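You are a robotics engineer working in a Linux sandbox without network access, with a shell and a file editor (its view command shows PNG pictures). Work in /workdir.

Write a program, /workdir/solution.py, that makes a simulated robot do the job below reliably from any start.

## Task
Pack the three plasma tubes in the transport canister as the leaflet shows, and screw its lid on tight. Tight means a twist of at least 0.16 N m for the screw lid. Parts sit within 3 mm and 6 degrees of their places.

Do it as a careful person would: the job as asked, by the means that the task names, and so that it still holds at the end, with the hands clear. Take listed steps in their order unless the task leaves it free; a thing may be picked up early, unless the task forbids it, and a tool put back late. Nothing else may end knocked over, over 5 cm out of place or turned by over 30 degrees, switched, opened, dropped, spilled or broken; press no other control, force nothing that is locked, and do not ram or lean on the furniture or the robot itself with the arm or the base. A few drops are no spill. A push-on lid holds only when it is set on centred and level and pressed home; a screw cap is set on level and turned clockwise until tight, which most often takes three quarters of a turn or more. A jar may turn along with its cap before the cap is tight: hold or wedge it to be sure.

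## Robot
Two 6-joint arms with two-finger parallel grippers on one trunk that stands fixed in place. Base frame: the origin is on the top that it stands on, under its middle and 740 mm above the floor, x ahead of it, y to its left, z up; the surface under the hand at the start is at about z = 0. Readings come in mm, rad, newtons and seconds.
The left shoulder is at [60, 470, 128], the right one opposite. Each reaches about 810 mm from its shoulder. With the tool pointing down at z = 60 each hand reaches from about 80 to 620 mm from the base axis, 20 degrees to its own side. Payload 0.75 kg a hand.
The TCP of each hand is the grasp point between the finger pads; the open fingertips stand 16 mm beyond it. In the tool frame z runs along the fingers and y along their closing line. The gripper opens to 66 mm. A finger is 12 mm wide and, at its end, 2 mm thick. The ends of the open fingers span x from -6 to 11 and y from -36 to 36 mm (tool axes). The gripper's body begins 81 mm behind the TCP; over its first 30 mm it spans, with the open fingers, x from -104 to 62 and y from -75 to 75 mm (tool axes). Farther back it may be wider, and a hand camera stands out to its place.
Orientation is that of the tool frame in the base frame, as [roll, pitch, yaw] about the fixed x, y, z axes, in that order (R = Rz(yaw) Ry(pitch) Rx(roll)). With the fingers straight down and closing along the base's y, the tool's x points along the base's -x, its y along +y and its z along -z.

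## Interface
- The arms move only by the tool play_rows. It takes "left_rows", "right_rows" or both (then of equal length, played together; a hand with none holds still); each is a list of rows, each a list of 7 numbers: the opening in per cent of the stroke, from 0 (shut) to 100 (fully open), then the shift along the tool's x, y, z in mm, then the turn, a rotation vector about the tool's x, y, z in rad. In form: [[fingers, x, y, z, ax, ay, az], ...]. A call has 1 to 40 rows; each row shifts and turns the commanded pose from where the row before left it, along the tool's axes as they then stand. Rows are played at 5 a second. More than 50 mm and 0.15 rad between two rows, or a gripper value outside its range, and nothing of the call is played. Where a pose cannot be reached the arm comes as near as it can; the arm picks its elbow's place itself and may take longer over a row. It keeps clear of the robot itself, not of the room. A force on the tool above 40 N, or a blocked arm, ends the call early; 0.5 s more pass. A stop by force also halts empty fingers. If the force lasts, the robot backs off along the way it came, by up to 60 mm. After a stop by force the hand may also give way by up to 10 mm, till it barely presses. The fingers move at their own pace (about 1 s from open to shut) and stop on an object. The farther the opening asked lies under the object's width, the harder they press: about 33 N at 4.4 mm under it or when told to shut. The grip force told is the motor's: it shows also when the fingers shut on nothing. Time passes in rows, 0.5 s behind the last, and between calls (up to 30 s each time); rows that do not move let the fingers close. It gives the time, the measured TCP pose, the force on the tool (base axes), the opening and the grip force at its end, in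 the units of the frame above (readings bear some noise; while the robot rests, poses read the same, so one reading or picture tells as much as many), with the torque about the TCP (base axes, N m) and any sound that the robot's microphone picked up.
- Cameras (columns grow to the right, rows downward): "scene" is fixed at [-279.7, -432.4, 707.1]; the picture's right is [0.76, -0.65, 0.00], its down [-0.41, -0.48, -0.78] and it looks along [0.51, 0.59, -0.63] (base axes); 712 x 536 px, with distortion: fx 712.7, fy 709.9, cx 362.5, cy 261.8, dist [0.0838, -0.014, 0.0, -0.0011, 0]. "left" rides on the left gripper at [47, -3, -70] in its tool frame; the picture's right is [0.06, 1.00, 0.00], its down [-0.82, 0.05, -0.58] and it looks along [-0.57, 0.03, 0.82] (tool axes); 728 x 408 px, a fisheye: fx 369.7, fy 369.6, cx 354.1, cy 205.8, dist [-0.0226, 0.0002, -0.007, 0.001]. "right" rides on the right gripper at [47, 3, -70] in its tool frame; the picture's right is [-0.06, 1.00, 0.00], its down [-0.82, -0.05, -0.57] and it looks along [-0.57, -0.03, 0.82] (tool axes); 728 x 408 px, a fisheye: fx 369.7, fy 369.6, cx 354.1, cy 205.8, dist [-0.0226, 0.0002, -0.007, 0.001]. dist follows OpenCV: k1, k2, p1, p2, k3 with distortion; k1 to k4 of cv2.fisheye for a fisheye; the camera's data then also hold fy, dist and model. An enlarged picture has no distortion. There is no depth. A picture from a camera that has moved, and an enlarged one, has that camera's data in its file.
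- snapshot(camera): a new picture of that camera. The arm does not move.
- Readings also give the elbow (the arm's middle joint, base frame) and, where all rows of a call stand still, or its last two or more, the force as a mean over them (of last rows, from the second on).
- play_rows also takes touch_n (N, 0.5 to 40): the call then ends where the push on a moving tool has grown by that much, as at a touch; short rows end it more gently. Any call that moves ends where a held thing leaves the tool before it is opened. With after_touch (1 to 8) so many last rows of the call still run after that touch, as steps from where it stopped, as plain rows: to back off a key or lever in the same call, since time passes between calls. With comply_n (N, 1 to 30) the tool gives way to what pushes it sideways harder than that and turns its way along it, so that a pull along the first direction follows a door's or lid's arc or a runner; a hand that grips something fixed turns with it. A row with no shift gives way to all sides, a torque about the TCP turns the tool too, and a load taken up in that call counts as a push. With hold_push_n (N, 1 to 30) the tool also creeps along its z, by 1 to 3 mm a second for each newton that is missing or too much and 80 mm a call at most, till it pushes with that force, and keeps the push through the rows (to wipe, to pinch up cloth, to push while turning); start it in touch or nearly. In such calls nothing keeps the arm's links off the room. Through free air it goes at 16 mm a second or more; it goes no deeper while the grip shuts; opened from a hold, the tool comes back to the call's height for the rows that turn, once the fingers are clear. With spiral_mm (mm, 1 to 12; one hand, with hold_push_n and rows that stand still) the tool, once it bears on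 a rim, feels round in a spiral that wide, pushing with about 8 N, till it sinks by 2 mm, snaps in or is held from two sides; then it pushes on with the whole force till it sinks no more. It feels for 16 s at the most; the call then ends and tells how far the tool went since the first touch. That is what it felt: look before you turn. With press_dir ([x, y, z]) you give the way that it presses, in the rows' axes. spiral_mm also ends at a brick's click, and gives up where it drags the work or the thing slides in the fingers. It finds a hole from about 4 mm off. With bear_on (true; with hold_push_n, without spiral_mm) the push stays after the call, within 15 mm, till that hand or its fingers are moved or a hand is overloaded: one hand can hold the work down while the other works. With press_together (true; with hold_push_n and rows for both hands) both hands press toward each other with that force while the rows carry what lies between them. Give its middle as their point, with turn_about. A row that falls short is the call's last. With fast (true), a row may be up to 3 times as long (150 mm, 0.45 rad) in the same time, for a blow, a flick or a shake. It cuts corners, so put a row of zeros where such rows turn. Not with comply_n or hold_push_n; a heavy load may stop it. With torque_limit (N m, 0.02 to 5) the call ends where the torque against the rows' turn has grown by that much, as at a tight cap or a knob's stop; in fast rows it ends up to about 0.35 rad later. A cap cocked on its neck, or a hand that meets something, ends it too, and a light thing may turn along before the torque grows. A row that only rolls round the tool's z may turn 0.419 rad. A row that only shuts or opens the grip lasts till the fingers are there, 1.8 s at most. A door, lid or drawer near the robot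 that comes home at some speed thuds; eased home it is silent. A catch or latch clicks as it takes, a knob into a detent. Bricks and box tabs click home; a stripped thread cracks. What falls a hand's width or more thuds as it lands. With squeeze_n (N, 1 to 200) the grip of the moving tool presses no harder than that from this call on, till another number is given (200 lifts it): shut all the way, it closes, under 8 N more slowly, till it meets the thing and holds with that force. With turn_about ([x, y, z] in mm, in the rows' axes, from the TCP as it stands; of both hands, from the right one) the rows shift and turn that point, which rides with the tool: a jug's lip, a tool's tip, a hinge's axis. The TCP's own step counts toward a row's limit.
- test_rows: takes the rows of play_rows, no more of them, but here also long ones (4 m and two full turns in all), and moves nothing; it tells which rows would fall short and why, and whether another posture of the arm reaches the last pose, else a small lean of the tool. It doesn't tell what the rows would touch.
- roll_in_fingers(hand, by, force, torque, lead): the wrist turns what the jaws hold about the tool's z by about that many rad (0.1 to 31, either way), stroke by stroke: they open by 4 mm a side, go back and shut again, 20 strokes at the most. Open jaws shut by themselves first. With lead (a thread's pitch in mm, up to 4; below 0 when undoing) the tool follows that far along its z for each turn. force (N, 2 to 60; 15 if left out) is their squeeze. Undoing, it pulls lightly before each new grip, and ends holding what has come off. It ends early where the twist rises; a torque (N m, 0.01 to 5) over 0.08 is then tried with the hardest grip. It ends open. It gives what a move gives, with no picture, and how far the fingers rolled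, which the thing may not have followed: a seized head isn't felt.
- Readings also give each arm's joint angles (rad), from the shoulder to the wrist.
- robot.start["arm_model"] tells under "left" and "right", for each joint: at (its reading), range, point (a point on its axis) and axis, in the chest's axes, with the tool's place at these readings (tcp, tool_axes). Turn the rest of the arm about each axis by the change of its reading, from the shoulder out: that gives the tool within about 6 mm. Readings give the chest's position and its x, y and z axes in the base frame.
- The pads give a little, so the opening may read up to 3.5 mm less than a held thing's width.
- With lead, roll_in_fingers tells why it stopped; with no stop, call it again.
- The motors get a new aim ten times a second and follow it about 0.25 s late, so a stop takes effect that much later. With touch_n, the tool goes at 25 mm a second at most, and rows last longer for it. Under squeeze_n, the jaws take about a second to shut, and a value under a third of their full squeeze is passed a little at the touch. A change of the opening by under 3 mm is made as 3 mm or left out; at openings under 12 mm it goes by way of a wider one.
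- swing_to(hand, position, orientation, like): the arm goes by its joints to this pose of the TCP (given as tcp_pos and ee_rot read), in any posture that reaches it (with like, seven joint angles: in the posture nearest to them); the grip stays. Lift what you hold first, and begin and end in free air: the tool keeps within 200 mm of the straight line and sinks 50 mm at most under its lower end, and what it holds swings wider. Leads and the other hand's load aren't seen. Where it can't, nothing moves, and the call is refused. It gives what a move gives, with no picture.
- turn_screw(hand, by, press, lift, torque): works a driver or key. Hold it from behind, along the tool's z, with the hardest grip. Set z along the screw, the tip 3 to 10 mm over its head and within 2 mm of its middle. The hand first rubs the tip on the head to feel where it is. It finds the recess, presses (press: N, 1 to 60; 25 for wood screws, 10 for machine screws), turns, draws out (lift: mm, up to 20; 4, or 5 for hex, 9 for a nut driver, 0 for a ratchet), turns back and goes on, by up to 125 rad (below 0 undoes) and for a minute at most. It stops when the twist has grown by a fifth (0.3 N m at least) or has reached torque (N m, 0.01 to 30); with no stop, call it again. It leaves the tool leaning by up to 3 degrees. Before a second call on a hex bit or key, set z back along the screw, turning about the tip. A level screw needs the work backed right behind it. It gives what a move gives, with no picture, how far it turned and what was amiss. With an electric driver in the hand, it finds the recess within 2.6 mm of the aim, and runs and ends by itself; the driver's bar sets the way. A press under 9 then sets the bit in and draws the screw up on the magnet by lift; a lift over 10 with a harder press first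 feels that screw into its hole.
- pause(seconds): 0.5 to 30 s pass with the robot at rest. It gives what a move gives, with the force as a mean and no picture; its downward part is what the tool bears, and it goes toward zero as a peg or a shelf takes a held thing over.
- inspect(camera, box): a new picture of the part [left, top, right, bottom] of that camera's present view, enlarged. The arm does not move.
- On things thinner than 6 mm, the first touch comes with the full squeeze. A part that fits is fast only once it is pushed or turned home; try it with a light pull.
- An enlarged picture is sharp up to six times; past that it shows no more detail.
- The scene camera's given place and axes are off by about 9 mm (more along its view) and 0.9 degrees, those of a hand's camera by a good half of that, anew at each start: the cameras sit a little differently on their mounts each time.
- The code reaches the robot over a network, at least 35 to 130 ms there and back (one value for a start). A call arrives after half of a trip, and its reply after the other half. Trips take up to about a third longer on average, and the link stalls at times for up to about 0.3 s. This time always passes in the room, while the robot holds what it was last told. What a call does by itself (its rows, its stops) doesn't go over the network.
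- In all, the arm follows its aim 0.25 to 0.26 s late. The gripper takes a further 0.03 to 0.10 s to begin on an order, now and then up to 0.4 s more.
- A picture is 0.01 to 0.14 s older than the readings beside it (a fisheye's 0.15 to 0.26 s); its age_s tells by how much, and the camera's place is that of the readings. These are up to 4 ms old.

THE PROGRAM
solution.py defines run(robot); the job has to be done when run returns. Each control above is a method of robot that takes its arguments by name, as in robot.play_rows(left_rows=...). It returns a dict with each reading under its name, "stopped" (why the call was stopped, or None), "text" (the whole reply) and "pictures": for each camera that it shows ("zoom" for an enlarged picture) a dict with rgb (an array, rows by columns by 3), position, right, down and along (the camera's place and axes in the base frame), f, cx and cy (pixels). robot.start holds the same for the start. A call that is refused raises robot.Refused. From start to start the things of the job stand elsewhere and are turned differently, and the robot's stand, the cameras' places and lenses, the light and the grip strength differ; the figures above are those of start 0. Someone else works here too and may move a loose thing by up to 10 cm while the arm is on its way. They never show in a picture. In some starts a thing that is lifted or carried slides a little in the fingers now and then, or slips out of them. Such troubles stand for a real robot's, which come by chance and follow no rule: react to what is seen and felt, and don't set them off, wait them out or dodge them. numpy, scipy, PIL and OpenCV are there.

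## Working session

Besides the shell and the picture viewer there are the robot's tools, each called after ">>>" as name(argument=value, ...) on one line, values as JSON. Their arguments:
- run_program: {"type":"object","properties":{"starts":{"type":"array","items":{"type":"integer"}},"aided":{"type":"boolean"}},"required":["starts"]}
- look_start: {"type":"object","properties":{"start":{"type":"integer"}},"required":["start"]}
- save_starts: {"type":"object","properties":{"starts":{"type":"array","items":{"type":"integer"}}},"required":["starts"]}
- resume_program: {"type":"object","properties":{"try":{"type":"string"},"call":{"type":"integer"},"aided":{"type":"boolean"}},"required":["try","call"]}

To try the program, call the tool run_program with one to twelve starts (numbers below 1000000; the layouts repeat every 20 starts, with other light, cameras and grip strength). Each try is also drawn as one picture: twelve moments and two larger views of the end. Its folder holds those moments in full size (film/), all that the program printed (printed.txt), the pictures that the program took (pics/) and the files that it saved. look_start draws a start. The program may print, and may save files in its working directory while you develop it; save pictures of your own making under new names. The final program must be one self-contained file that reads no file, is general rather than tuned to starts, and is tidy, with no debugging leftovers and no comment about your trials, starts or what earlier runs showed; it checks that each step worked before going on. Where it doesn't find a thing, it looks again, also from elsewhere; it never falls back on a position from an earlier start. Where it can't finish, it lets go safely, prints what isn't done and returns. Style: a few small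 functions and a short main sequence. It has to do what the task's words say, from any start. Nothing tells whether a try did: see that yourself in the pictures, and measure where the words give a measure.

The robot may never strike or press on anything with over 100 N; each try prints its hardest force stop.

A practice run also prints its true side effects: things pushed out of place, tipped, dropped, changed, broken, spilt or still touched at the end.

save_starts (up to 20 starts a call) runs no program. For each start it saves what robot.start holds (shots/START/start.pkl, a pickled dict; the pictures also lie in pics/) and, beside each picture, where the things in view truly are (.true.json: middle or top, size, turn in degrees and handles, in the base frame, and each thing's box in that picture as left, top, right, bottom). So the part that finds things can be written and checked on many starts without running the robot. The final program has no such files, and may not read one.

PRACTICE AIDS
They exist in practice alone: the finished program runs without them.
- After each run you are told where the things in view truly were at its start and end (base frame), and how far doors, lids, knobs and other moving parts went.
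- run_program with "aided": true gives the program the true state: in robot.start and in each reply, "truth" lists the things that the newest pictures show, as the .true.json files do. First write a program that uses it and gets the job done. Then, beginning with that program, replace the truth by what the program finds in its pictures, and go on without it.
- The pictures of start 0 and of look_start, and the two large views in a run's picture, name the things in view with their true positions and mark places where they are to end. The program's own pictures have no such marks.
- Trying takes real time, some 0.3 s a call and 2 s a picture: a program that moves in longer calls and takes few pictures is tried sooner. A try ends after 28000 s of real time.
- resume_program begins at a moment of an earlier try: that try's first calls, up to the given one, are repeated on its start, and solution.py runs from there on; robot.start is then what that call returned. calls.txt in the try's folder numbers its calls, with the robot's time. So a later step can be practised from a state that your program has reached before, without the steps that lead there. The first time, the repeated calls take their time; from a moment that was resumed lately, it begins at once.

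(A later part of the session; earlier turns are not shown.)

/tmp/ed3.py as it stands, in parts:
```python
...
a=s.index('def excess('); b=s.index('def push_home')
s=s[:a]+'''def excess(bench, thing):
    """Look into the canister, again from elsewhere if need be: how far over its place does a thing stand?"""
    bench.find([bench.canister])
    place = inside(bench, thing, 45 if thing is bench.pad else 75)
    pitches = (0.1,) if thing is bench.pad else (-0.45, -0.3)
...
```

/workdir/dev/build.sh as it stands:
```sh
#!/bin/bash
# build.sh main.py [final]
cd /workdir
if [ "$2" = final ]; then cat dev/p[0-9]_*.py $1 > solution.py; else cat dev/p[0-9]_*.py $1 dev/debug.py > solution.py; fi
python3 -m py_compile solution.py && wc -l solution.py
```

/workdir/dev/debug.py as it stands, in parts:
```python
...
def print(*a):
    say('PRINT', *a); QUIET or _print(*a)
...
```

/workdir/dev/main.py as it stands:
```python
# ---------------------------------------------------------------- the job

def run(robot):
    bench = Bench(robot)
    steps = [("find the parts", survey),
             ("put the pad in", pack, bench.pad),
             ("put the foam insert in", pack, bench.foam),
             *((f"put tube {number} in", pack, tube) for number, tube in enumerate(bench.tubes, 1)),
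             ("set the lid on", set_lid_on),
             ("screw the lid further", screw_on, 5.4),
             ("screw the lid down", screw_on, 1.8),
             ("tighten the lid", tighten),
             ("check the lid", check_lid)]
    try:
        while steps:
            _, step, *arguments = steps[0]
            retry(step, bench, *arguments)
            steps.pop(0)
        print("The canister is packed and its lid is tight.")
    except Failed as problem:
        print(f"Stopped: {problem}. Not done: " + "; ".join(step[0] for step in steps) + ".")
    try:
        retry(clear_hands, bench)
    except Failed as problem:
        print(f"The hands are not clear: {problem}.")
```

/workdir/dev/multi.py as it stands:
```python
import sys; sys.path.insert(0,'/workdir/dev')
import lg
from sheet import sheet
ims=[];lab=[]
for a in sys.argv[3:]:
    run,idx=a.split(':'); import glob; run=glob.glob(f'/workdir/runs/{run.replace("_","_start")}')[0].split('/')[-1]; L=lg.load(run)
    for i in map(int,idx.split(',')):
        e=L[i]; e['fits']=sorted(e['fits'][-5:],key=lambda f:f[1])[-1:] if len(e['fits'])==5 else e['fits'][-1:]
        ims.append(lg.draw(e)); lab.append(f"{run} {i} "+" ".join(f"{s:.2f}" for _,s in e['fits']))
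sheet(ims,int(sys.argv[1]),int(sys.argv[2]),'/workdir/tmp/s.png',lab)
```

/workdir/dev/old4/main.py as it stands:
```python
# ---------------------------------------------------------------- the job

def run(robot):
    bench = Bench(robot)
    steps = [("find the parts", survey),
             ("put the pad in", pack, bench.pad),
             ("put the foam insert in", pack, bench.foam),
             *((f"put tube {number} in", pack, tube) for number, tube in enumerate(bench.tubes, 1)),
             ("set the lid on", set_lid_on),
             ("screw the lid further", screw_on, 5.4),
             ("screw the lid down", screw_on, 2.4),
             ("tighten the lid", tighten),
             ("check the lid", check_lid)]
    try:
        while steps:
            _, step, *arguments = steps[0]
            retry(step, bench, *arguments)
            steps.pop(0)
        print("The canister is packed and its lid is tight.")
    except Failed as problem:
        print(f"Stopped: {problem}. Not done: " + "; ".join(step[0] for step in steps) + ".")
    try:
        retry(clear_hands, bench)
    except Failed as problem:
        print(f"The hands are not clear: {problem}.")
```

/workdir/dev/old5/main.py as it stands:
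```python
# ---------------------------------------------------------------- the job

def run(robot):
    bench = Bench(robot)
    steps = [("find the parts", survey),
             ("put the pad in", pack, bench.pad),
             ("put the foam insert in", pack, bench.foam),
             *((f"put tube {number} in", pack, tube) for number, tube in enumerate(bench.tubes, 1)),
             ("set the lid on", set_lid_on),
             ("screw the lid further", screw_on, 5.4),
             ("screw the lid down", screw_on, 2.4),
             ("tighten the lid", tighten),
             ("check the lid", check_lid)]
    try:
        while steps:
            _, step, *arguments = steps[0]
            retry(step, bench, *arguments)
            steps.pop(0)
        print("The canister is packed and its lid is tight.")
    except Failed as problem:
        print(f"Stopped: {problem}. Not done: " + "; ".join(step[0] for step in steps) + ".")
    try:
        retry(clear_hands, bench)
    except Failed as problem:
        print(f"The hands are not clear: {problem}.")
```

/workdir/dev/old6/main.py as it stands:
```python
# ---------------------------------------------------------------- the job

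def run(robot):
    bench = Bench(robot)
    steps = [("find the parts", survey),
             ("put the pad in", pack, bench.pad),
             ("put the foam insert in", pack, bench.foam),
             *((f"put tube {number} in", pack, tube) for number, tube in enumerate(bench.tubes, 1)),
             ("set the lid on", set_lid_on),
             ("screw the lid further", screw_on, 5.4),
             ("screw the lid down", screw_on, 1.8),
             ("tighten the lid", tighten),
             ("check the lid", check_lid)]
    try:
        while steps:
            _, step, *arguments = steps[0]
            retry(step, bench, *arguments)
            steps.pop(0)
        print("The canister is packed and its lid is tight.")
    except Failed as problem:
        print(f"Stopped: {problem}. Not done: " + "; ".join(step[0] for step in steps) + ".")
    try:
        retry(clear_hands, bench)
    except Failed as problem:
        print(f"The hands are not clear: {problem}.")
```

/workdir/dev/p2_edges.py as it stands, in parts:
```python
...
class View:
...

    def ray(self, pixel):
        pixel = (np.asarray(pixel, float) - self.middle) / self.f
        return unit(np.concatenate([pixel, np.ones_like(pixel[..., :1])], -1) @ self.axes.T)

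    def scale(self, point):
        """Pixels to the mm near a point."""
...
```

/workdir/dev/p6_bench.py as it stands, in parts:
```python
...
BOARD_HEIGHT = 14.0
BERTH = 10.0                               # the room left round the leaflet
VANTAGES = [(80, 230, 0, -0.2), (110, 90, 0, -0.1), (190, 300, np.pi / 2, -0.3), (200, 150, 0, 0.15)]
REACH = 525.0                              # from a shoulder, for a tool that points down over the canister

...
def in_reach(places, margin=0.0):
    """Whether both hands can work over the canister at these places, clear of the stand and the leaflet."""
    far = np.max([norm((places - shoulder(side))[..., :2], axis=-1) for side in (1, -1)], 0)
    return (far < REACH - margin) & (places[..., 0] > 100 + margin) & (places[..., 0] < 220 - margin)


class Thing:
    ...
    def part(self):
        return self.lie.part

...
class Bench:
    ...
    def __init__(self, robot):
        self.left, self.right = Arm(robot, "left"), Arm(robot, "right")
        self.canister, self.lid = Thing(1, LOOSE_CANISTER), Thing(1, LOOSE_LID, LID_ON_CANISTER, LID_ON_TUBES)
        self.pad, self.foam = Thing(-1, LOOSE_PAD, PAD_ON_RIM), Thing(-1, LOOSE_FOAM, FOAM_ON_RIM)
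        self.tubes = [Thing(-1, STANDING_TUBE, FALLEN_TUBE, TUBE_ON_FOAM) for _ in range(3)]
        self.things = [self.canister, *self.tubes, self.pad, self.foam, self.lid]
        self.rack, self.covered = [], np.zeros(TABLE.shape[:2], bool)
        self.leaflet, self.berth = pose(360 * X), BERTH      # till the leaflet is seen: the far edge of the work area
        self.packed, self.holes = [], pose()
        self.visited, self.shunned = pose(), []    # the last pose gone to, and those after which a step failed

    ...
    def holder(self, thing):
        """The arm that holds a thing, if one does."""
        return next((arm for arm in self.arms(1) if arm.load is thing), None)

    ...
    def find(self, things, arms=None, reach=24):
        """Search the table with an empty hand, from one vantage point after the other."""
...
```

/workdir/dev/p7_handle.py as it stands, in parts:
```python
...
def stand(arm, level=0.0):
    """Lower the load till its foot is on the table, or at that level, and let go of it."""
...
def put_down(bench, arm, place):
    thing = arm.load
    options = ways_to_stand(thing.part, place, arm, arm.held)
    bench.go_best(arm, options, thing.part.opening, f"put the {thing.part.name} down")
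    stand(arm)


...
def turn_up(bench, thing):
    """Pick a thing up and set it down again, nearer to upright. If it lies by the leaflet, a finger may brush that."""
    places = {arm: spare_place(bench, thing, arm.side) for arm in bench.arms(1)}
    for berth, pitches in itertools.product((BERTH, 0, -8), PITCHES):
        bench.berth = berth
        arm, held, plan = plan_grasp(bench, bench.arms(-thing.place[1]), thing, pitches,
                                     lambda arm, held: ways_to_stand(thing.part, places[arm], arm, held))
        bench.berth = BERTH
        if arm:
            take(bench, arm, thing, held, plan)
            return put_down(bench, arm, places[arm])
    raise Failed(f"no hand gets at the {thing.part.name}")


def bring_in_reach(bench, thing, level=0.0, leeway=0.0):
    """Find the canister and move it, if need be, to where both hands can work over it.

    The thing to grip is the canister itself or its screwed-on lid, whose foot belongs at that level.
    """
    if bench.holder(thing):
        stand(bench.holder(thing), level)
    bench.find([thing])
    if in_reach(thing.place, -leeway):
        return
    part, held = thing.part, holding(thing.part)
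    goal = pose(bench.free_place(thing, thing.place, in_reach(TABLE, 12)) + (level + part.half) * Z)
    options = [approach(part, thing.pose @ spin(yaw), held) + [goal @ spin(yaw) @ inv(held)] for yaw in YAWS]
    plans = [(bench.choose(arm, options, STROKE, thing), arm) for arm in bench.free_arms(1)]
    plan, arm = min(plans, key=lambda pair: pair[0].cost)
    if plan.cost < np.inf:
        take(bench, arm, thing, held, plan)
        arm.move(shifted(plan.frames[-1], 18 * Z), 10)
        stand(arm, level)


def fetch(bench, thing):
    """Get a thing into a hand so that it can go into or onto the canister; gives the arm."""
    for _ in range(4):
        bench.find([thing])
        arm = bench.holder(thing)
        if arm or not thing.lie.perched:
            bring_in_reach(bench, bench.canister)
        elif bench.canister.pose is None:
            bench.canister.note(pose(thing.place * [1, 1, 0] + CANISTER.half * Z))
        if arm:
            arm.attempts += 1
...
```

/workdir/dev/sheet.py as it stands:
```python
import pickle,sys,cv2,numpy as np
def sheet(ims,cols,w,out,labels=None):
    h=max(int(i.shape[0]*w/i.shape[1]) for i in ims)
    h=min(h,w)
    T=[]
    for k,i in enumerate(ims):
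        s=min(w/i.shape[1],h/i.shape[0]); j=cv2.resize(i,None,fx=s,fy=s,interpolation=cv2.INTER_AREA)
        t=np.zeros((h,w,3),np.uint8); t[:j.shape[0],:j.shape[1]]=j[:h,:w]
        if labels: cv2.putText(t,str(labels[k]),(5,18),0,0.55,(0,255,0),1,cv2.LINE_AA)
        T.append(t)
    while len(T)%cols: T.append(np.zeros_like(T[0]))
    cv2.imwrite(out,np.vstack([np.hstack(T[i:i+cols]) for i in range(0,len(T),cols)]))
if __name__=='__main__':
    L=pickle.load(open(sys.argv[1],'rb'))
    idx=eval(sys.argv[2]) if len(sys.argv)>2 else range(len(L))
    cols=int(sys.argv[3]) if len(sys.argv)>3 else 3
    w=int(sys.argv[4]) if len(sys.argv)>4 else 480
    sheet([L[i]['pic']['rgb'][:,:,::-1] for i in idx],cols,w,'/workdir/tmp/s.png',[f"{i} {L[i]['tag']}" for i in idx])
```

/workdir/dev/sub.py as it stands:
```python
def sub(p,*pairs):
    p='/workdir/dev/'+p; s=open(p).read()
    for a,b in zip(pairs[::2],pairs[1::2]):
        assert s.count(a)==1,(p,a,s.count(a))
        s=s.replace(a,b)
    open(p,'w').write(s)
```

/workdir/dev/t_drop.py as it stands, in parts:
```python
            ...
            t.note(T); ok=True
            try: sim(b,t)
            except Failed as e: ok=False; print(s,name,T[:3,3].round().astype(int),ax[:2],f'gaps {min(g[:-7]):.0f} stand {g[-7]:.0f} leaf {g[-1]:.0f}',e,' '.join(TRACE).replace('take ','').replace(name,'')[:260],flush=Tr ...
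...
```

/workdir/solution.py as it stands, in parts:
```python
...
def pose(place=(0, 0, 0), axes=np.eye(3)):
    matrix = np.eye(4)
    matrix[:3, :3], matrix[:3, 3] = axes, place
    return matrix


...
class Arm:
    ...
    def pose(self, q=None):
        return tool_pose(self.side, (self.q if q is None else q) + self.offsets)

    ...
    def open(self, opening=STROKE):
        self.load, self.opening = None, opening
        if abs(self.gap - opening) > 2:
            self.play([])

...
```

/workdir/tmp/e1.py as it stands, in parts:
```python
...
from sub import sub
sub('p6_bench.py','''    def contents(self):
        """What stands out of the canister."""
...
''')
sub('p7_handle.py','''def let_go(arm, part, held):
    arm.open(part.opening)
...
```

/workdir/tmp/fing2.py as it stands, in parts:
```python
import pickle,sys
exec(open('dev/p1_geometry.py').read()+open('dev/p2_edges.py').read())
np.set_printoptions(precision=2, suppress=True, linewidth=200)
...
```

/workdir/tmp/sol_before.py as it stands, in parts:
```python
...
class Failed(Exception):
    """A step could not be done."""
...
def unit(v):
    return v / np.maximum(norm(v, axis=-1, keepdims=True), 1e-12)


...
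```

```bash
cd /workdir/dev; python3 - <<'EOF'
from sub import sub
sub('p7_handle.py', '''            return put_down(bench, arm, places[arm])
    raise Failed(f"no hand gets at the {thing.part.name}")
''', '''            return put_down(bench, arm, places[arm])
    if not thing.lie.perched and norm(thing.place - bench.canister.place) < 120:
        move_canister(bench, bench.canister)
    raise Failed(f"no hand gets at the {thing.part.name}")
''', '''def bring_in_reach(bench, thing, level=0.0, leeway=0.0):
    """Find the canister and move it, if need be, to where both hands can work over it.

    The thing to grip is the canister itself or its screwed-on lid, whose foot belongs at that level.
    """
    if bench.holder(thing):
        stand(bench.holder(thing), level)
    bench.find([thing])
    if in_reach(thing.place, -leeway):
        return
    part, held''', '''def move_canister(bench, thing, level=0.0):
    """Move the canister to a free place where both hands can work over it.

    The thing to grip is the canister itself or its screwed-on lid, whose foot belongs at that level.
    """
    part, held''', '''        stand(arm, level)


def fetch''', '''        stand(arm, level)


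def bring_in_reach(bench, thing, level=0.0, leeway=0.0):
    """Find the canister, or the lid on it, and move it if one hand could not work over it."""
    if bench.holder(thing):
        stand(bench.holder(thing), level)
    bench.find([thing])
    if not in_reach(thing.place, -leeway):
        move_canister(bench, thing, level)


def fetch''')
EOF
./build.sh dev/main.py final; cat t_plan.py
```

```text
1727 solution.py
"""offline planning study: layouts + displaced things"""
import sys,pickle,glob,re,json,time; sys.path.insert(0,'/workdir/dev')
exec(''.join(open(f).read() for f in sorted(glob.glob('/workdir/dev/p[1-8]_*.py'))))
np.set_printoptions(precision=1, suppress=True, linewidth=200)
LEAF={0:(429,-20,-111),1:(383,17,-93),2:(355,-152,-84),3:(399,15,-106),4:(368,79,-90),5:(380,60,-91),6:(390,-61,-102),7:(413,-137,-104),8:(452,-41,-77),9:(411,51,-80),10:(401,-25,-96),11:(355,-45,-84),12:(447,-103,-85),13:(425,-22,-84),14:(396,-6,-93),15:(438,-18,-80),16:(383,-36,-96),17:(387,-147,-87),18:(384,-32,-80),19:(370,83,-95)}
LB={0:(142,-187,-99),1:(126,-206,-117),2:(51,-278,-78),3:(108,-186,-123),4:(51,-180,-56),5:(29,-246,-81),6:(146,-245,-94),7:(161,-302,-96),8:(146,-223,-94),9:(180,-197,-118),10:(98,-176,-75),11:(33,-140,-90),12:(182,-214,-96),13:(203,-122,-70),14:(62,-157,-125),15:(151,-171,-88),16:(114,-198,-76),17:(176,-276,-104),18:(55,-128,-94),19:(127,-142,-98)}
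TB={0:(146,218,-91),1:(144,235,-95),2:(121,173,-87),3:(98,210,-90),4:(80,189,-98),5:(151,144,-96),6:(100,176,-76),7:(144,112,-93),8:(106,184,-102),9:(99,199,-104),10:(148,210,-90),11:(85,260,-90),12:(145,160,-91),13:(190,258,-79),14:(118,236,-84),15:(164,204,-92),16:(124,204,-82),17:(160,99,-80),18:(98,260,-90),19:(98,210,-90)}
class R: pass
def rect(P,c,w,h):
    l=apply(inv(pose([c[0],c[1],0],turn(Z*c[2]*DEG))),P); return np.maximum(abs(l[...,0])-w/2,abs(l[...,1])-h/2)
def make(s):
    r=R(); r.start=pickle.load(open(f'/workdir/shots/{s}/start.pkl','rb')); b=Bench(r)
    for a in b.left,b.right:
        a.calibrated=True; a.bend=1; a.q=a.joints(pose([190,-380*a.side,240],downward(0)),1)
    txt=open(glob.glob(f'/workdir/runs/04[56]_start{100+s}/say.txt')[0]).read(); txt=txt[:txt.index('STEP pad')]
    tubes=[]
    for m in re.finditer(r'see ([a-z ]+) \[(.*?)\] ax\[(.*?)\] ([\d.]+) ([\d.]+)',txt):
        n=m[1]; T=pose(np.array(m[2].split(),float),turn_onto(Z,unit(np.array(m[3].split(),float))))
        if float(m[4])<0.75: continue
        if n=='tube':
            if all(norm(T[:3,3]-t[:3,3])>15 for t in tubes): tubes.append(T)
        else: {'canister':b.canister,'pad':b.pad,'foam insert':b.foam,'lid':b.lid}[n].note(T)
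    for t,T in zip(b.tubes,tubes): t.note(T)
    b.rack=[post(t.place*[1,1,0],t.place*[1,1,0]+38*Z,25) for t in b.tubes]
    b.covered=(rect(TABLE,LB[s],110,120)<4)|(rect(TABLE,TB[s],150,170)<4)
    x,y,yaw=LEAF[s]; b.leaflet=pose([x,y,0],turn(Z*(yaw+90)*DEG))@pose([-100,0,0])
    return b
TRACE=[]
def take(bench,arm,thing,held,plan):
    TRACE.append(f"take {thing.part.name[:4]} {arm.name[0]} p{np.degrees(angle(held[:3,2],-Z)):.0f} c{plan.cost:.1f}")
    thing.pose=None; arm.load,arm.held,arm.attempts=thing,held,0; arm.q=arm.joints(plan.frames[2],plan.bend); arm.bend=plan.bend; arm.gap=2*thing.part.radius
    if thing.part is RACKED_TUBE: thing.lie=FALLEN_TUBE
def _goto(arm,frame,bend=None):
    arm.bend=bend or arm.bend; arm.q=arm.joints(frame)
Arm.move=lambda a,g,*x,**k: _goto(a,g)
def _go(b,a,g,bend=1): b.visited=g; _goto(a,g,bend)
Bench.go=_go
_choose=Bench.choose
def _gb(b,arm,options,opening,purpose,but=None):
    plan=b.choose(arm,options,opening,but)
    if plan.cost==np.inf: raise Failed(f"the {arm.name} hand has no room to {purpose}")
    TRACE.append(f"go c{plan.cost:.1f}"); b.go(arm,plan.frames[0],plan.bend); return plan.frames
Bench.go_best=_gb
def stand(arm,level=0):
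    t=arm.load; T=arm.load_pose(); T=shifted(T,(level-t.part.foot(T))*Z)
    if abs(T[2,2])>0.7:
        T=pose(T[:3,3]*[1,1,0]+(t.part.half+level)*Z, np.eye(3) if T[2,2]>0 else turn(X*np.pi))
    t.note(T); arm.load=None; TRACE.append(f"stood {t.place.round().astype(int)}")
def sim(b,thing):
    arm=fetch(b,thing); plan=b.choose(arm,ways_in(b,thing,arm,arm.held),arm.gap,b.canister)
    TRACE.append(f"in c{plan.cost:.1f}")
    if plan.cost==np.inf: raise Failed('no way in')
    arm.load=None; b.packed.append(thing)
def views(b,arm):
    c=b.canister.place
    return sum(b.rate(arm,[viewpoint(c+10*Z,arm.heading(c)+arm.side*yaw,pitch,140)],1,STROKE,None)<np.inf for yaw,pitch in ((0,-0.3),(-0.9,-0.3),(-1.5,0),(0.9,-0.3),(0,-0.6),(0.5,0),(-0.5,-0.55)))
if __name__=='__main__':
  for s in map(int,sys.argv[1:]):
    b=make(s); TRACE.clear()
    try:
        for t in b.pad,b.foam,*b.tubes,b.lid: sim(b,t); TRACE.append('|')
        b.lid.lie=LID_ON_CANISTER; b.lid.note(pose(b.canister.place*[1,1,0]+80*Z)); b.canister.pose=None
        w=plan_tightening(b,holding(LID._replace(depth=14))); TRACE.append(f"tight {w[1].cost:.1f} {w[3].cost:.1f}")
    except Failed as e: TRACE.append(f'FAILED {e}')
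    print(s,' '.join(TRACE).replace('take ','').replace(' c',' '),flush=True)
```

```bash
cd /workdir/dev; sed -i 's/            try: sim(b,t)/            try: retry(sim,b,t,times=3)/' t_drop.py; sed -i '2a import builtins; _p=builtins.print; print=lambda *a,**k: None if "trying again" in str(a[0]) else _p(*a,**k)' t_drop.py; (timeout 560 python3 t_drop.py 5 tube 0 3 5 8 12 14 17 > ../tmp/a.txt & timeout 560 python3 t_drop.py 3 foam,pad,lid 1 2 4 7 13 18 > ../tmp/b.txt; wait); cat ../tmp/a.txt ../tmp/b.txt
```

```text
5 tube [43 94  8] [-0.3 -0.9] gaps 27 stand 16 leaf 192 no hand gets at the tube 
12 tube [152  70   8] [-1.   0.2] gaps 14 stand 84 leaf 121 no hand gets at the tube cani r p0 c0.0 stood [198 -24  31] cani r p0 c0.0 stood [198 -24  31] cani r p0 c0.0 stood [198 -24  31]
12 tube [33 80  8] [ 0.1 -1. ] gaps 49 stand 3 leaf 253 no hand gets at the tube 
{'tube': (32, 35)}
{'foam': (18, 18), 'pad': (18, 18), 'lid': (18, 18)}
```

```bash
cd /workdir; grep -h "\] leaflet" runs/04[5-9]_*/say.txt runs/05*/say.txt | awk '{print $6,$7}' | grep -c "360\.\|300\. " ; grep -h "\] leaflet" runs/04[5-9]_*/say.txt runs/05*/say.txt | wc -l; grep -H "\] leaflet" runs/04[5-9]_*/say.txt runs/05*/say.txt | grep "\[3[0-9]0\.  " | head; awk 'length>120{print FILENAME": "FNR": "length}' dev/p[1-8]_*.py dev/main.py; python3 -m pyflakes solution.py 2>&1 | head
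```

```text
0
79
python3.13: No module named pyflakes
```

```bash
cd /workdir/dev; python3 - <<'EOF'
from sub import sub
sub('p6_bench.py', '''BERTH = 10.0                               # the room left round the leaflet
''', '''BERTH = 10.0                               # the room left round the leaflet
FENCE = pose(360 * X)                      # the hands do not reach past this till the leaflet has been seen
''', '''        self.leaflet, self.berth = pose(360 * X), BERTH      # till the leaflet is seen: the far edge of the work area
''', '''        self.leaflet, self.berth = FENCE, BERTH
''')
EOF
./build.sh dev/main.py final; cd ..; python3 - <<'EOF'
import ast,collections
src=open('solution.py').read(); t=ast.parse(src)
uses=collections.Counter()
for n in ast.walk(t):
    if isinstance(n,ast.Name) and isinstance(n.ctx,ast.Load): uses[n.id]+=1
    if isinstance(n,ast.Attribute) and isinstance(n.ctx,ast.Load): uses[n.attr]+=1
defs=set()
for n in ast.walk(t):
    if isinstance(n,(ast.FunctionDef,ast.ClassDef)): defs.add(n.name)
    if isinstance(n,ast.Name) and isinstance(n.ctx,ast.Store): defs.add(n.id)
    if isinstance(n,ast.Attribute) and isinstance(n.ctx,ast.Store): defs.add(n.attr)
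    if isinstance(n,ast.alias): defs.add(n.asname or n.name)
print([d for d in defs if not uses[d]])
for f in ast.walk(t):
    if isinstance(f,ast.FunctionDef):
        loads={n.id for n in ast.walk(f) if isinstance(n,ast.Name) and isinstance(n.ctx,ast.Load)}
        st={n.id for n in ast.walk(f) if isinstance(n,ast.Name) and isinstance(n.ctx,ast.Store)}|{a.arg for a in f.args.args}
        if st-loads-{'_','self'}: print(f.name,st-loads)
print(sorted(((f.end_lineno-f.lineno+1,f.name) for f in ast.walk(t) if isinstance(f,ast.FunctionDef)),reverse=True)[:8])
EOF
mkdir -p dev/old7; cp dev/p[1-8]_*.py dev/main.py dev/old7/; dev/build.sh dev/main.py
```

```text
1728 solution.py
['ray', '__init__', '_', 'run']
[(32, 'tighten'), (23, 'run'), (23, 'fit'), (23, 'fetch'), (23, 'bring_over'), (22, 'excess'), (21, 'twist_tight'), (20, 'travel')]
1818 solution.py
```

>>> run_program(starts=[140,141,142,143,144,145,146,147,148,149])

```text
start 140: the program ran to its end; ended at 803 s after 386 calls; force stops 0; side effects: none; picture: runs/055_start140/film.png
truly, at the start (base frame, mm): transport canister middle [179.0, 17.0, 31.0], turned -112.0 degrees; absorbent pad middle [112.0, 249.0, 18.0], turned -91.0 degrees; foam insert middle [262.0, 267.0, 25.0], turned 132.0 degrees; plasma tube middle [110.0, 179.0, 51.0], turned -91.0 degrees; plasma tube middle [150.0, 178.0, 51.0], turned -91.0 degrees; plasma tube middle [190.0, 177.0, 51.0], turned -91.0 degrees; screw lid middle [245.0, -232.0, 30.0], turned 177.0 degrees; canister leaflet middle [429.0, -20.0, 133.0], turned -111.0 degrees; lid board middle [142.0, -187.0, 7.0], turned -99.0 degrees; tube board middle [146.0, 218.0, 19.0], turned -91.0 degrees
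truly, at the end (base frame, mm): transport canister middle [178.0, 13.0, 31.0], turned -131.0 degrees; absorbent pad middle [178.0, 13.0, 12.0], turned -96.0 degrees; foam insert middle [178.0, 14.0, 45.0], turned 129.0 degrees; plasma tube middle [180.0, 2.0, 61.0], turned -109.0 degrees; plasma tube middle [188.0, 21.0, 61.0], turned -97.0 degrees; plasma tube middle [167.0, 18.0, 61.0], turned -124.0 degrees; screw lid middle [178.0, 13.0, 80.0], turned -103.0 degrees; tube board middle [146.0, 218.0, 19.0], turned -91.0 degrees; lid board middle [142.0, -187.0, 7.0], turned -99.0 degrees
The lid has taken a twist of 0.42 N m.
The canister is packed and its lid is tight.

start 141: the program ran to its end; ended at 763 s after 374 calls; force stops 0; side effects: none; picture: runs/055_start141/film.png
truly, at the start (base frame, mm): transport canister middle [171.0, -18.0, 31.0], turned -104.0 degrees; absorbent pad middle [112.0, 268.0, 18.0], turned -95.0 degrees; foam insert middle [234.0, 326.0, 25.0], turned 176.0 degrees; plasma tube middle [105.0, 199.0, 51.0], turned -95.0 degrees; plasma tube middle [145.0, 195.0, 51.0], turned -95.0 degrees; plasma tube middle [185.0, 192.0, 51.0], turned -95.0 degrees; screw lid middle [130.0, -248.0, 41.0], turned -73.0 degrees; canister leaflet middle [383.0, 17.0, 133.0], turned -93.0 degrees; tube board middle [144.0, 235.0, 19.0], turned -95.0 degrees; lid board middle [126.0, -206.0, 7.0], turned -117.0 degrees
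truly, at the end (base frame, mm): transport canister middle [176.0, -18.0, 31.0], turned -122.0 degrees; absorbent pad middle [176.0, -19.0, 12.0], turned -95.0 degrees; foam insert middle [176.0, -18.0, 45.0], turned 162.0 degrees; plasma tube middle [185.0, -27.0, 61.0], turned -100.0 degrees; plasma tube middle [180.0, -7.0, 61.0], turned -117.0 degrees; plasma tube middle [164.0, -21.0, 61.0], turned -137.0 degrees; screw lid middle [176.0, -18.0, 80.0], turned 88.0 degrees; tube board middle [144.0, 235.0, 19.0], turned -95.0 degrees; lid board middle [126.0, -206.0, 7.0], turned -117.0 degrees; canister leaflet middle [383.0, 17.0, 133.0], turned -93.0 degrees
The lid has taken a twist of 0.56 N m.
The canister is packed and its lid is tight.

start 142: the program ran to its end; ended at 748 s after 359 calls; force stops 0; side effects: none; picture: runs/055_start142/film.png
truly, at the start (base frame, mm): transport canister middle [100.0, -89.0, 31.0], turned -127.0 degrees; absorbent pad middle [43.0, 230.0, 18.0], turned 20.0 degrees; foam insert middle [175.0, 271.0, 30.0], turned -48.0 degrees; plasma tube middle [88.0, 131.0, 51.0], turned -87.0 degrees; plasma tube middle [128.0, 134.0, 51.0], turned -87.0 degrees; plasma tube middle [168.0, 136.0, 51.0], turned -87.0 degrees; screw lid middle [131.0, -206.0, 34.0], turned -111.0 degrees; canister leaflet middle [355.0, -152.0, 133.0], turned -84.0 degrees; tube board middle [121.0, 173.0, 19.0], turned -87.0 degrees; lid board middle [51.0, -278.0, 7.0], turned -78.0 degrees
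truly, at the end (base frame, mm): transport canister middle [108.0, -42.0, 31.0], turned -146.0 degrees; foam insert middle [108.0, -41.0, 45.0], turned -81.0 degrees; plasma tube middle [96.0, -43.0, 61.0], turned -122.0 degrees; screw lid middle [108.0, -42.0, 80.0], turned 73.0 degrees; lid board middle [51.0, -278.0, 7.0], turned -78.0 degrees; tube board middle [121.0, 174.0, 19.0], turned -87.0 degrees; canister leaflet middle [355.0, -152.0, 133.0], turned -84.0 degrees
The lid has taken a twist of 0.38 N m.
The canister is packed and its lid is tight.

start 143: the program ran to its end; ended at 769 s after 371 calls; force stops 0; side effects: none; picture: runs/055_start143/film.png
truly, at the start (base frame, mm): transport canister middle [117.0, -16.0, 31.0], turned -97.0 degrees; absorbent pad middle [20.0, 264.0, 18.0], turned 94.0 degrees; foam insert middle [202.0, 276.0, 30.0], turned 45.0 degrees; plasma tube middle [63.0, 170.0, 51.0], turned -90.0 degrees; plasma tube middle [103.0, 170.0, 51.0], turned -90.0 degrees; plasma tube middle [143.0, 170.0, 51.0], turned -90.0 degrees; screw lid middle [160.0, -144.0, 38.0], turned -35.0 degrees; canister leaflet middle [399.0, 15.0, 133.0], turned -106.0 degrees; lid board middle [108.0, -186.0, 7.0], turned -123.0 degrees; tube board middle [98.0, 210.0, 19.0], turned -90.0 degrees
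truly, at the end (base frame, mm): transport canister middle [121.0, -20.0, 31.0], turned -115.0 degrees; absorbent pad middle [122.0, -21.0, 12.0], turned 92.0 degrees; foam insert middle [121.0, -20.0, 45.0], turned 13.0 degrees; plasma tube middle [110.0, -17.0, 61.0], turned -94.0 degrees; plasma tube middle [124.0, -32.0, 61.0], turned -109.0 degrees; plasma tube middle [130.0, -12.0, 61.0], turned -99.0 degrees; screw lid middle [121.0, -20.0, 80.0], turned 104.0 degrees; tube board middle [98.0, 210.0, 19.0], turned -90.0 degrees; lid board middle [108.0, -186.0, 7.0], turned -123.0 degrees; canister leaflet middle [399.0, 15.0, 133.0], turned -106.0 degrees
The lid has taken a twist of 0.44 N m.
The canister is packed and its lid is tight.

start 144: the program ran to its end; ended at 755 s after 350 calls; force stops 0; side effects: none; picture: runs/055_start144/film.png
truly, at the start (base frame, mm): transport canister middle [138.0, 3.0, 31.0], turned -81.0 degrees; absorbent pad middle [25.0, 285.0, 15.0], turned -113.0 degrees; foam insert middle [229.0, 280.0, 25.0], turned -86.0 degrees; plasma tube middle [40.0, 155.0, 51.0], turned -98.0 degrees; plasma tube middle [80.0, 149.0, 51.0], turned -98.0 degrees; plasma tube middle [119.0, 143.0, 51.0], turned -98.0 degrees; screw lid middle [57.0, -234.0, 41.0], turned -101.0 degrees; canister leaflet middle [368.0, 79.0, 133.0], turned -90.0 degrees; tube board middle [80.0, 189.0, 19.0], turned -98.0 degrees; lid board middle [51.0, -180.0, 7.0], turned -56.0 degrees
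truly, at the end (base frame, mm): transport canister middle [136.0, 3.0, 31.0], turned -99.0 degrees; foam insert middle [136.0, 3.0, 45.0], turned -138.0 degrees; plasma tube middle [148.0, 6.0, 61.0], turned -116.0 degrees; screw lid middle [136.0, 3.0, 80.0], turned 73.0 degrees; tube board middle [80.0, 189.0, 19.0], turned -98.0 degrees; lid board middle [51.0, -180.0, 7.0], turned -56.0 degrees; canister leaflet middle [368.0, 79.0, 133.0], turned -90.0 degrees
The lid has taken a twist of 0.38 N m.
The canister is packed and its lid is tight.

start 145: the program ran to its end; ended at 693 s after 335 calls; force stops 0; side effects: none; picture: runs/055_start145/film.png
truly, at the start (base frame, mm): transport canister middle [112.0, -29.0, 31.0], turned -83.0 degrees; absorbent pad middle [55.0, 135.0, 15.0], turned 136.0 degrees; foam insert middle [173.0, 279.0, 25.0], turned 34.0 degrees; plasma tube middle [112.0, 108.0, 51.0], turned -96.0 degrees; plasma tube middle [151.0, 104.0, 51.0], turned -96.0 degrees; plasma tube middle [191.0, 100.0, 51.0], turned -96.0 degrees; screw lid middle [78.0, -293.0, 37.0], turned -110.0 degrees; canister leaflet middle [380.0, 60.0, 133.0], turned -91.0 degrees; tube board middle [151.0, 144.0, 19.0], turned -96.0 degrees; lid board middle [29.0, -246.0, 7.0], turned -81.0 degrees
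truly, at the end (base frame, mm): transport canister middle [116.0, -29.0, 31.0], turned -100.0 degrees; foam insert middle [116.0, -30.0, 45.0], turned 29.0 degrees; plasma tube middle [122.0, -19.0, 61.0], turned -117.0 degrees; plasma tube middle [104.0, -29.0, 61.0], turned -129.0 degrees; screw lid middle [116.0, -29.0, 80.0], turned 0.0 degrees; lid board middle [29.0, -246.0, 7.0], turned -81.0 degrees; tube board middle [151.0, 144.0, 19.0], turned -96.0 degrees; canister leaflet middle [380.0, 60.0, 133.0], turned -91.0 degrees
The lid has taken a twist of 0.42 N m.
The canister is packed and its lid is tight.

start 146: the program ran to its end; ended at 781 s after 382 calls; force stops 0; side effects: none; picture: runs/055_start146/film.png
truly, at the start (base frame, mm): transport canister middle [126.0, -59.0, 31.0], turned -69.0 degrees; absorbent pad middle [21.0, 148.0, 18.0], turned -151.0 degrees; foam insert middle [176.0, 287.0, 30.0], turned -25.0 degrees; plasma tube middle [75.0, 129.0, 51.0], turned -76.0 degrees; plasma tube middle [114.0, 138.0, 51.0], turned -76.0 degrees; plasma tube middle [153.0, 148.0, 51.0], turned -76.0 degrees; screw lid middle [93.0, -288.0, 37.0], turned 121.0 degrees; canister leaflet middle [390.0, -60.0, 133.0], turned -102.0 degrees; lid board middle [146.0, -245.0, 7.0], turned -94.0 degrees; tube board middle [100.0, 176.0, 19.0], turned -76.0 degrees
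truly, at the end (base frame, mm): transport canister middle [129.0, -43.0, 31.0], turned -87.0 degrees; absorbent pad middle [128.0, -42.0, 12.0], turned -154.0 degrees; foam insert middle [129.0, -43.0, 45.0], turned -65.0 degrees; plasma tube middle [119.0, -48.0, 61.0], turned -97.0 degrees; plasma tube middle [139.0, -50.0, 61.0], turned -101.0 degrees; plasma tube middle [130.0, -31.0, 61.0], turned -102.0 degrees; screw lid middle [129.0, -43.0, 80.0], turned -148.0 degrees; lid board middle [146.0, -245.0, 7.0], turned -94.0 degrees; tube board middle [100.0, 176.0, 19.0], turned -76.0 degrees; canister leaflet middle [390.0, -60.0, 133.0], turned -102.0 degrees
the lid is not where it was; trying again
The lid has taken a twist of 0.57 N m.
The canister is packed and its lid is tight.

start 147: the program ran to its end; ended at 759 s after 366 calls; force stops 0; side effects: none; picture: runs/055_start147/film.png
truly, at the start (base frame, mm): transport canister middle [150.0, -119.0, 31.0], turned -106.0 degrees; absorbent pad middle [67.0, 121.0, 18.0], turned 168.0 degrees; foam insert middle [248.0, 203.0, 25.0], turned -126.0 degrees; plasma tube middle [108.0, 73.0, 51.0], turned -93.0 degrees; plasma tube middle [148.0, 72.0, 51.0], turned -93.0 degrees; plasma tube middle [188.0, 70.0, 51.0], turned -93.0 degrees; screw lid middle [94.0, -245.0, 35.0], turned 95.0 degrees; canister leaflet middle [413.0, -137.0, 133.0], turned -104.0 degrees; tube board middle [144.0, 112.0, 19.0], turned -93.0 degrees; lid board middle [161.0, -302.0, 7.0], turned -96.0 degrees
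truly, at the end (base frame, mm): transport canister middle [143.0, -42.0, 31.0], turned -125.0 degrees; foam insert middle [143.0, -41.0, 45.0], turned -144.0 degrees; plasma tube middle [138.0, -52.0, 61.0], turned -156.0 degrees; screw lid middle [143.0, -42.0, 80.0], turned -122.0 degrees; lid board middle [161.0, -302.0, 7.0], turned -96.0 degrees; canister leaflet middle [413.0, -137.0, 133.0], turned -104.0 degrees; tube board middle [145.0, 112.0, 19.0], turned -93.0 degrees
The lid has taken a twist of 0.37 N m.
The canister is packed and its lid is tight.

start 148: the program ran to its end; ended at 822 s after 386 calls; force stops 0; side effects: none; picture: runs/055_start148/film.png
truly, at the start (base frame, mm): transport canister middle [162.0, 31.0, 31.0], turned -67.0 degrees; absorbent pad middle [141.0, 259.0, 17.0], turned 109.0 degrees; foam insert middle [274.0, 290.0, 25.0], turned 178.0 degrees; plasma tube middle [64.0, 152.0, 51.0], turned -102.0 degrees; plasma tube middle [103.0, 144.0, 51.0], turned -102.0 degrees; plasma tube middle [142.0, 136.0, 51.0], turned -102.0 degrees; screw lid middle [167.0, -134.0, 30.0], turned 175.0 degrees; canister leaflet middle [452.0, -41.0, 133.0], turned -77.0 degrees; lid board middle [146.0, -223.0, 7.0], turned -94.0 degrees; tube board middle [106.0, 184.0, 19.0], turned -102.0 degrees
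truly, at the end (base frame, mm): transport canister middle [168.0, 30.0, 31.0], turned -84.0 degrees; absorbent pad middle [168.0, 29.0, 12.0], turned 33.0 degrees; foam insert middle [168.0, 29.0, 45.0], turned 129.0 degrees; screw lid middle [168.0, 30.0, 80.0], turned -76.0 degrees; lid board middle [146.0, -223.0, 7.0], turned -94.0 degrees; tube board middle [106.0, 184.0, 19.0], turned -102.0 degrees; canister leaflet middle [452.0, -41.0, 133.0], turned -77.0 degrees
the foam insert is not where it was; trying again
The lid has taken a twist of 0.37 N m.
The canister is packed and its lid is tight.

start 149: the program ran to its end; ended at 743 s after 355 calls; force stops 0; side effects: none; picture: runs/055_start149/film.png
truly, at the start (base frame, mm): transport canister middle [193.0, -27.0, 31.0], turned -59.0 degrees; absorbent pad middle [131.0, 274.0, 16.0], turned -120.0 degrees; foam insert middle [207.0, 262.0, 32.0], turned 123.0 degrees; plasma tube middle [56.0, 168.0, 51.0], turned -104.0 degrees; plasma tube middle [94.0, 159.0, 51.0], turned -104.0 degrees; plasma tube middle [133.0, 149.0, 51.0], turned -104.0 degrees; screw lid middle [96.0, -212.0, 35.0], turned 167.0 degrees; canister leaflet middle [411.0, 51.0, 133.0], turned -80.0 degrees; lid board middle [180.0, -197.0, 7.0], turned -118.0 degrees; tube board middle [99.0, 199.0, 19.0], turned -104.0 degrees
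truly, at the end (base frame, mm): transport canister middle [197.0, -29.0, 31.0], turned -83.0 degrees; absorbent pad middle [198.0, -29.0, 12.0], turned 165.0 degrees; foam insert middle [198.0, -29.0, 45.0], turned 97.0 degrees; plasma tube middle [210.0, -27.0, 61.0], turned -109.0 degrees; plasma tube middle [190.0, -19.0, 61.0], turned -133.0 degrees; screw lid middle [197.0, -29.0, 80.0], turned -40.0 degrees; lid board middle [180.0, -197.0, 7.0], turned -118.0 degrees; tube board middle [99.0, 199.0, 19.0], turned -104.0 degrees; canister leaflet middle [411.0, 51.0, 133.0], turned -80.0 degrees
The lid has taken a twist of 0.42 N m.
The canister is packed and its lid is tight.
```

```bash
cd /workdir; python3 dev/health.py 'runs/055_*' | cut -c1-260; a=""; for s in 142 144 145 147 148 149; do p=$(grep "holes" runs/055_start$s/say.txt | tail -1 | sed 's/.* p\([0-9]*\) .*/\1/'); a="$a 055_$s:$p"; done; python3 dev/multi.py 6 250 $a
```

```text
055_start140 
055_start141 p45 gripped left tube gap 14.70 cost 0.25 bend 1 off [ 0.1   1.89 -3.48] q [ 1.4
055_start142 
055_start143 
055_start144 
055_start145 
055_start146 p65 the lid is not where it was
055_start147 p58 excess tube -3.25 
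055_start148 p39 the foam insert is not where it was
055_start149 
```

View /workdir/tmp/s.png

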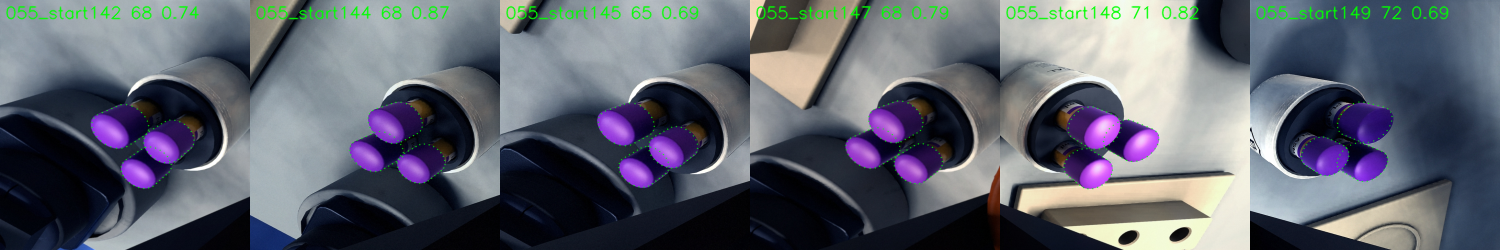

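```bash
cd /workdir/dev; python3 - <<'EOF'
from sub import sub
sub('p2_edges.py', '''    def ray(self, pixel):
        pixel = (np.asarray(pixel, float) - self.middle) / self.f
        return unit(np.concatenate([pixel, np.ones_like(pixel[..., :1])], -1) @ self.axes.T)

''', '')
EOF
grep -n "\.ray(" p[1-8]_*.py debug.py; ./build.sh dev/main.py; cd ..; grep -B3 -A6 "is not where it was" runs/055_start146/say.txt runs/055_start148/say.txt | grep "see lid\|see foam" | cut -c1-150
```

```text
1814 solution.py
runs/055_start146/say.txt-[263 p65 t526]   see lid [ 105.  -269.9   25.6] ax[-0.26 -0.15  0.95] 0.29 1.00  
runs/055_start146/say.txt-[268 p67 t536]   see lid [   4.7 -314.3   28.5] ax[0.01 0.   1.  ] 0.95 1.00  
runs/055_start146/say.txt-[271 p68 t542]   see lid [   4.4 -314.4   28.5] ax[0. 0. 1.] 0.97 1.00  
runs/055_start148/say.txt-[115 p39 t262]   see foam insert [268.9 268.   24.2] ax[-0.01 -0.06  1.  ] 0.20 1.00  
runs/055_start148/say.txt-[121 p41 t276]   see foam insert [248.6 212.6  26.8] ax[-0.02 -0.    1.  ] 0.97 1.00  
runs/055_start148/say.txt-[125 p42 t284]   see foam insert [249.1 212.1  26.7] ax[-0.01 -0.01  1.  ] 0.93 1.00  
```

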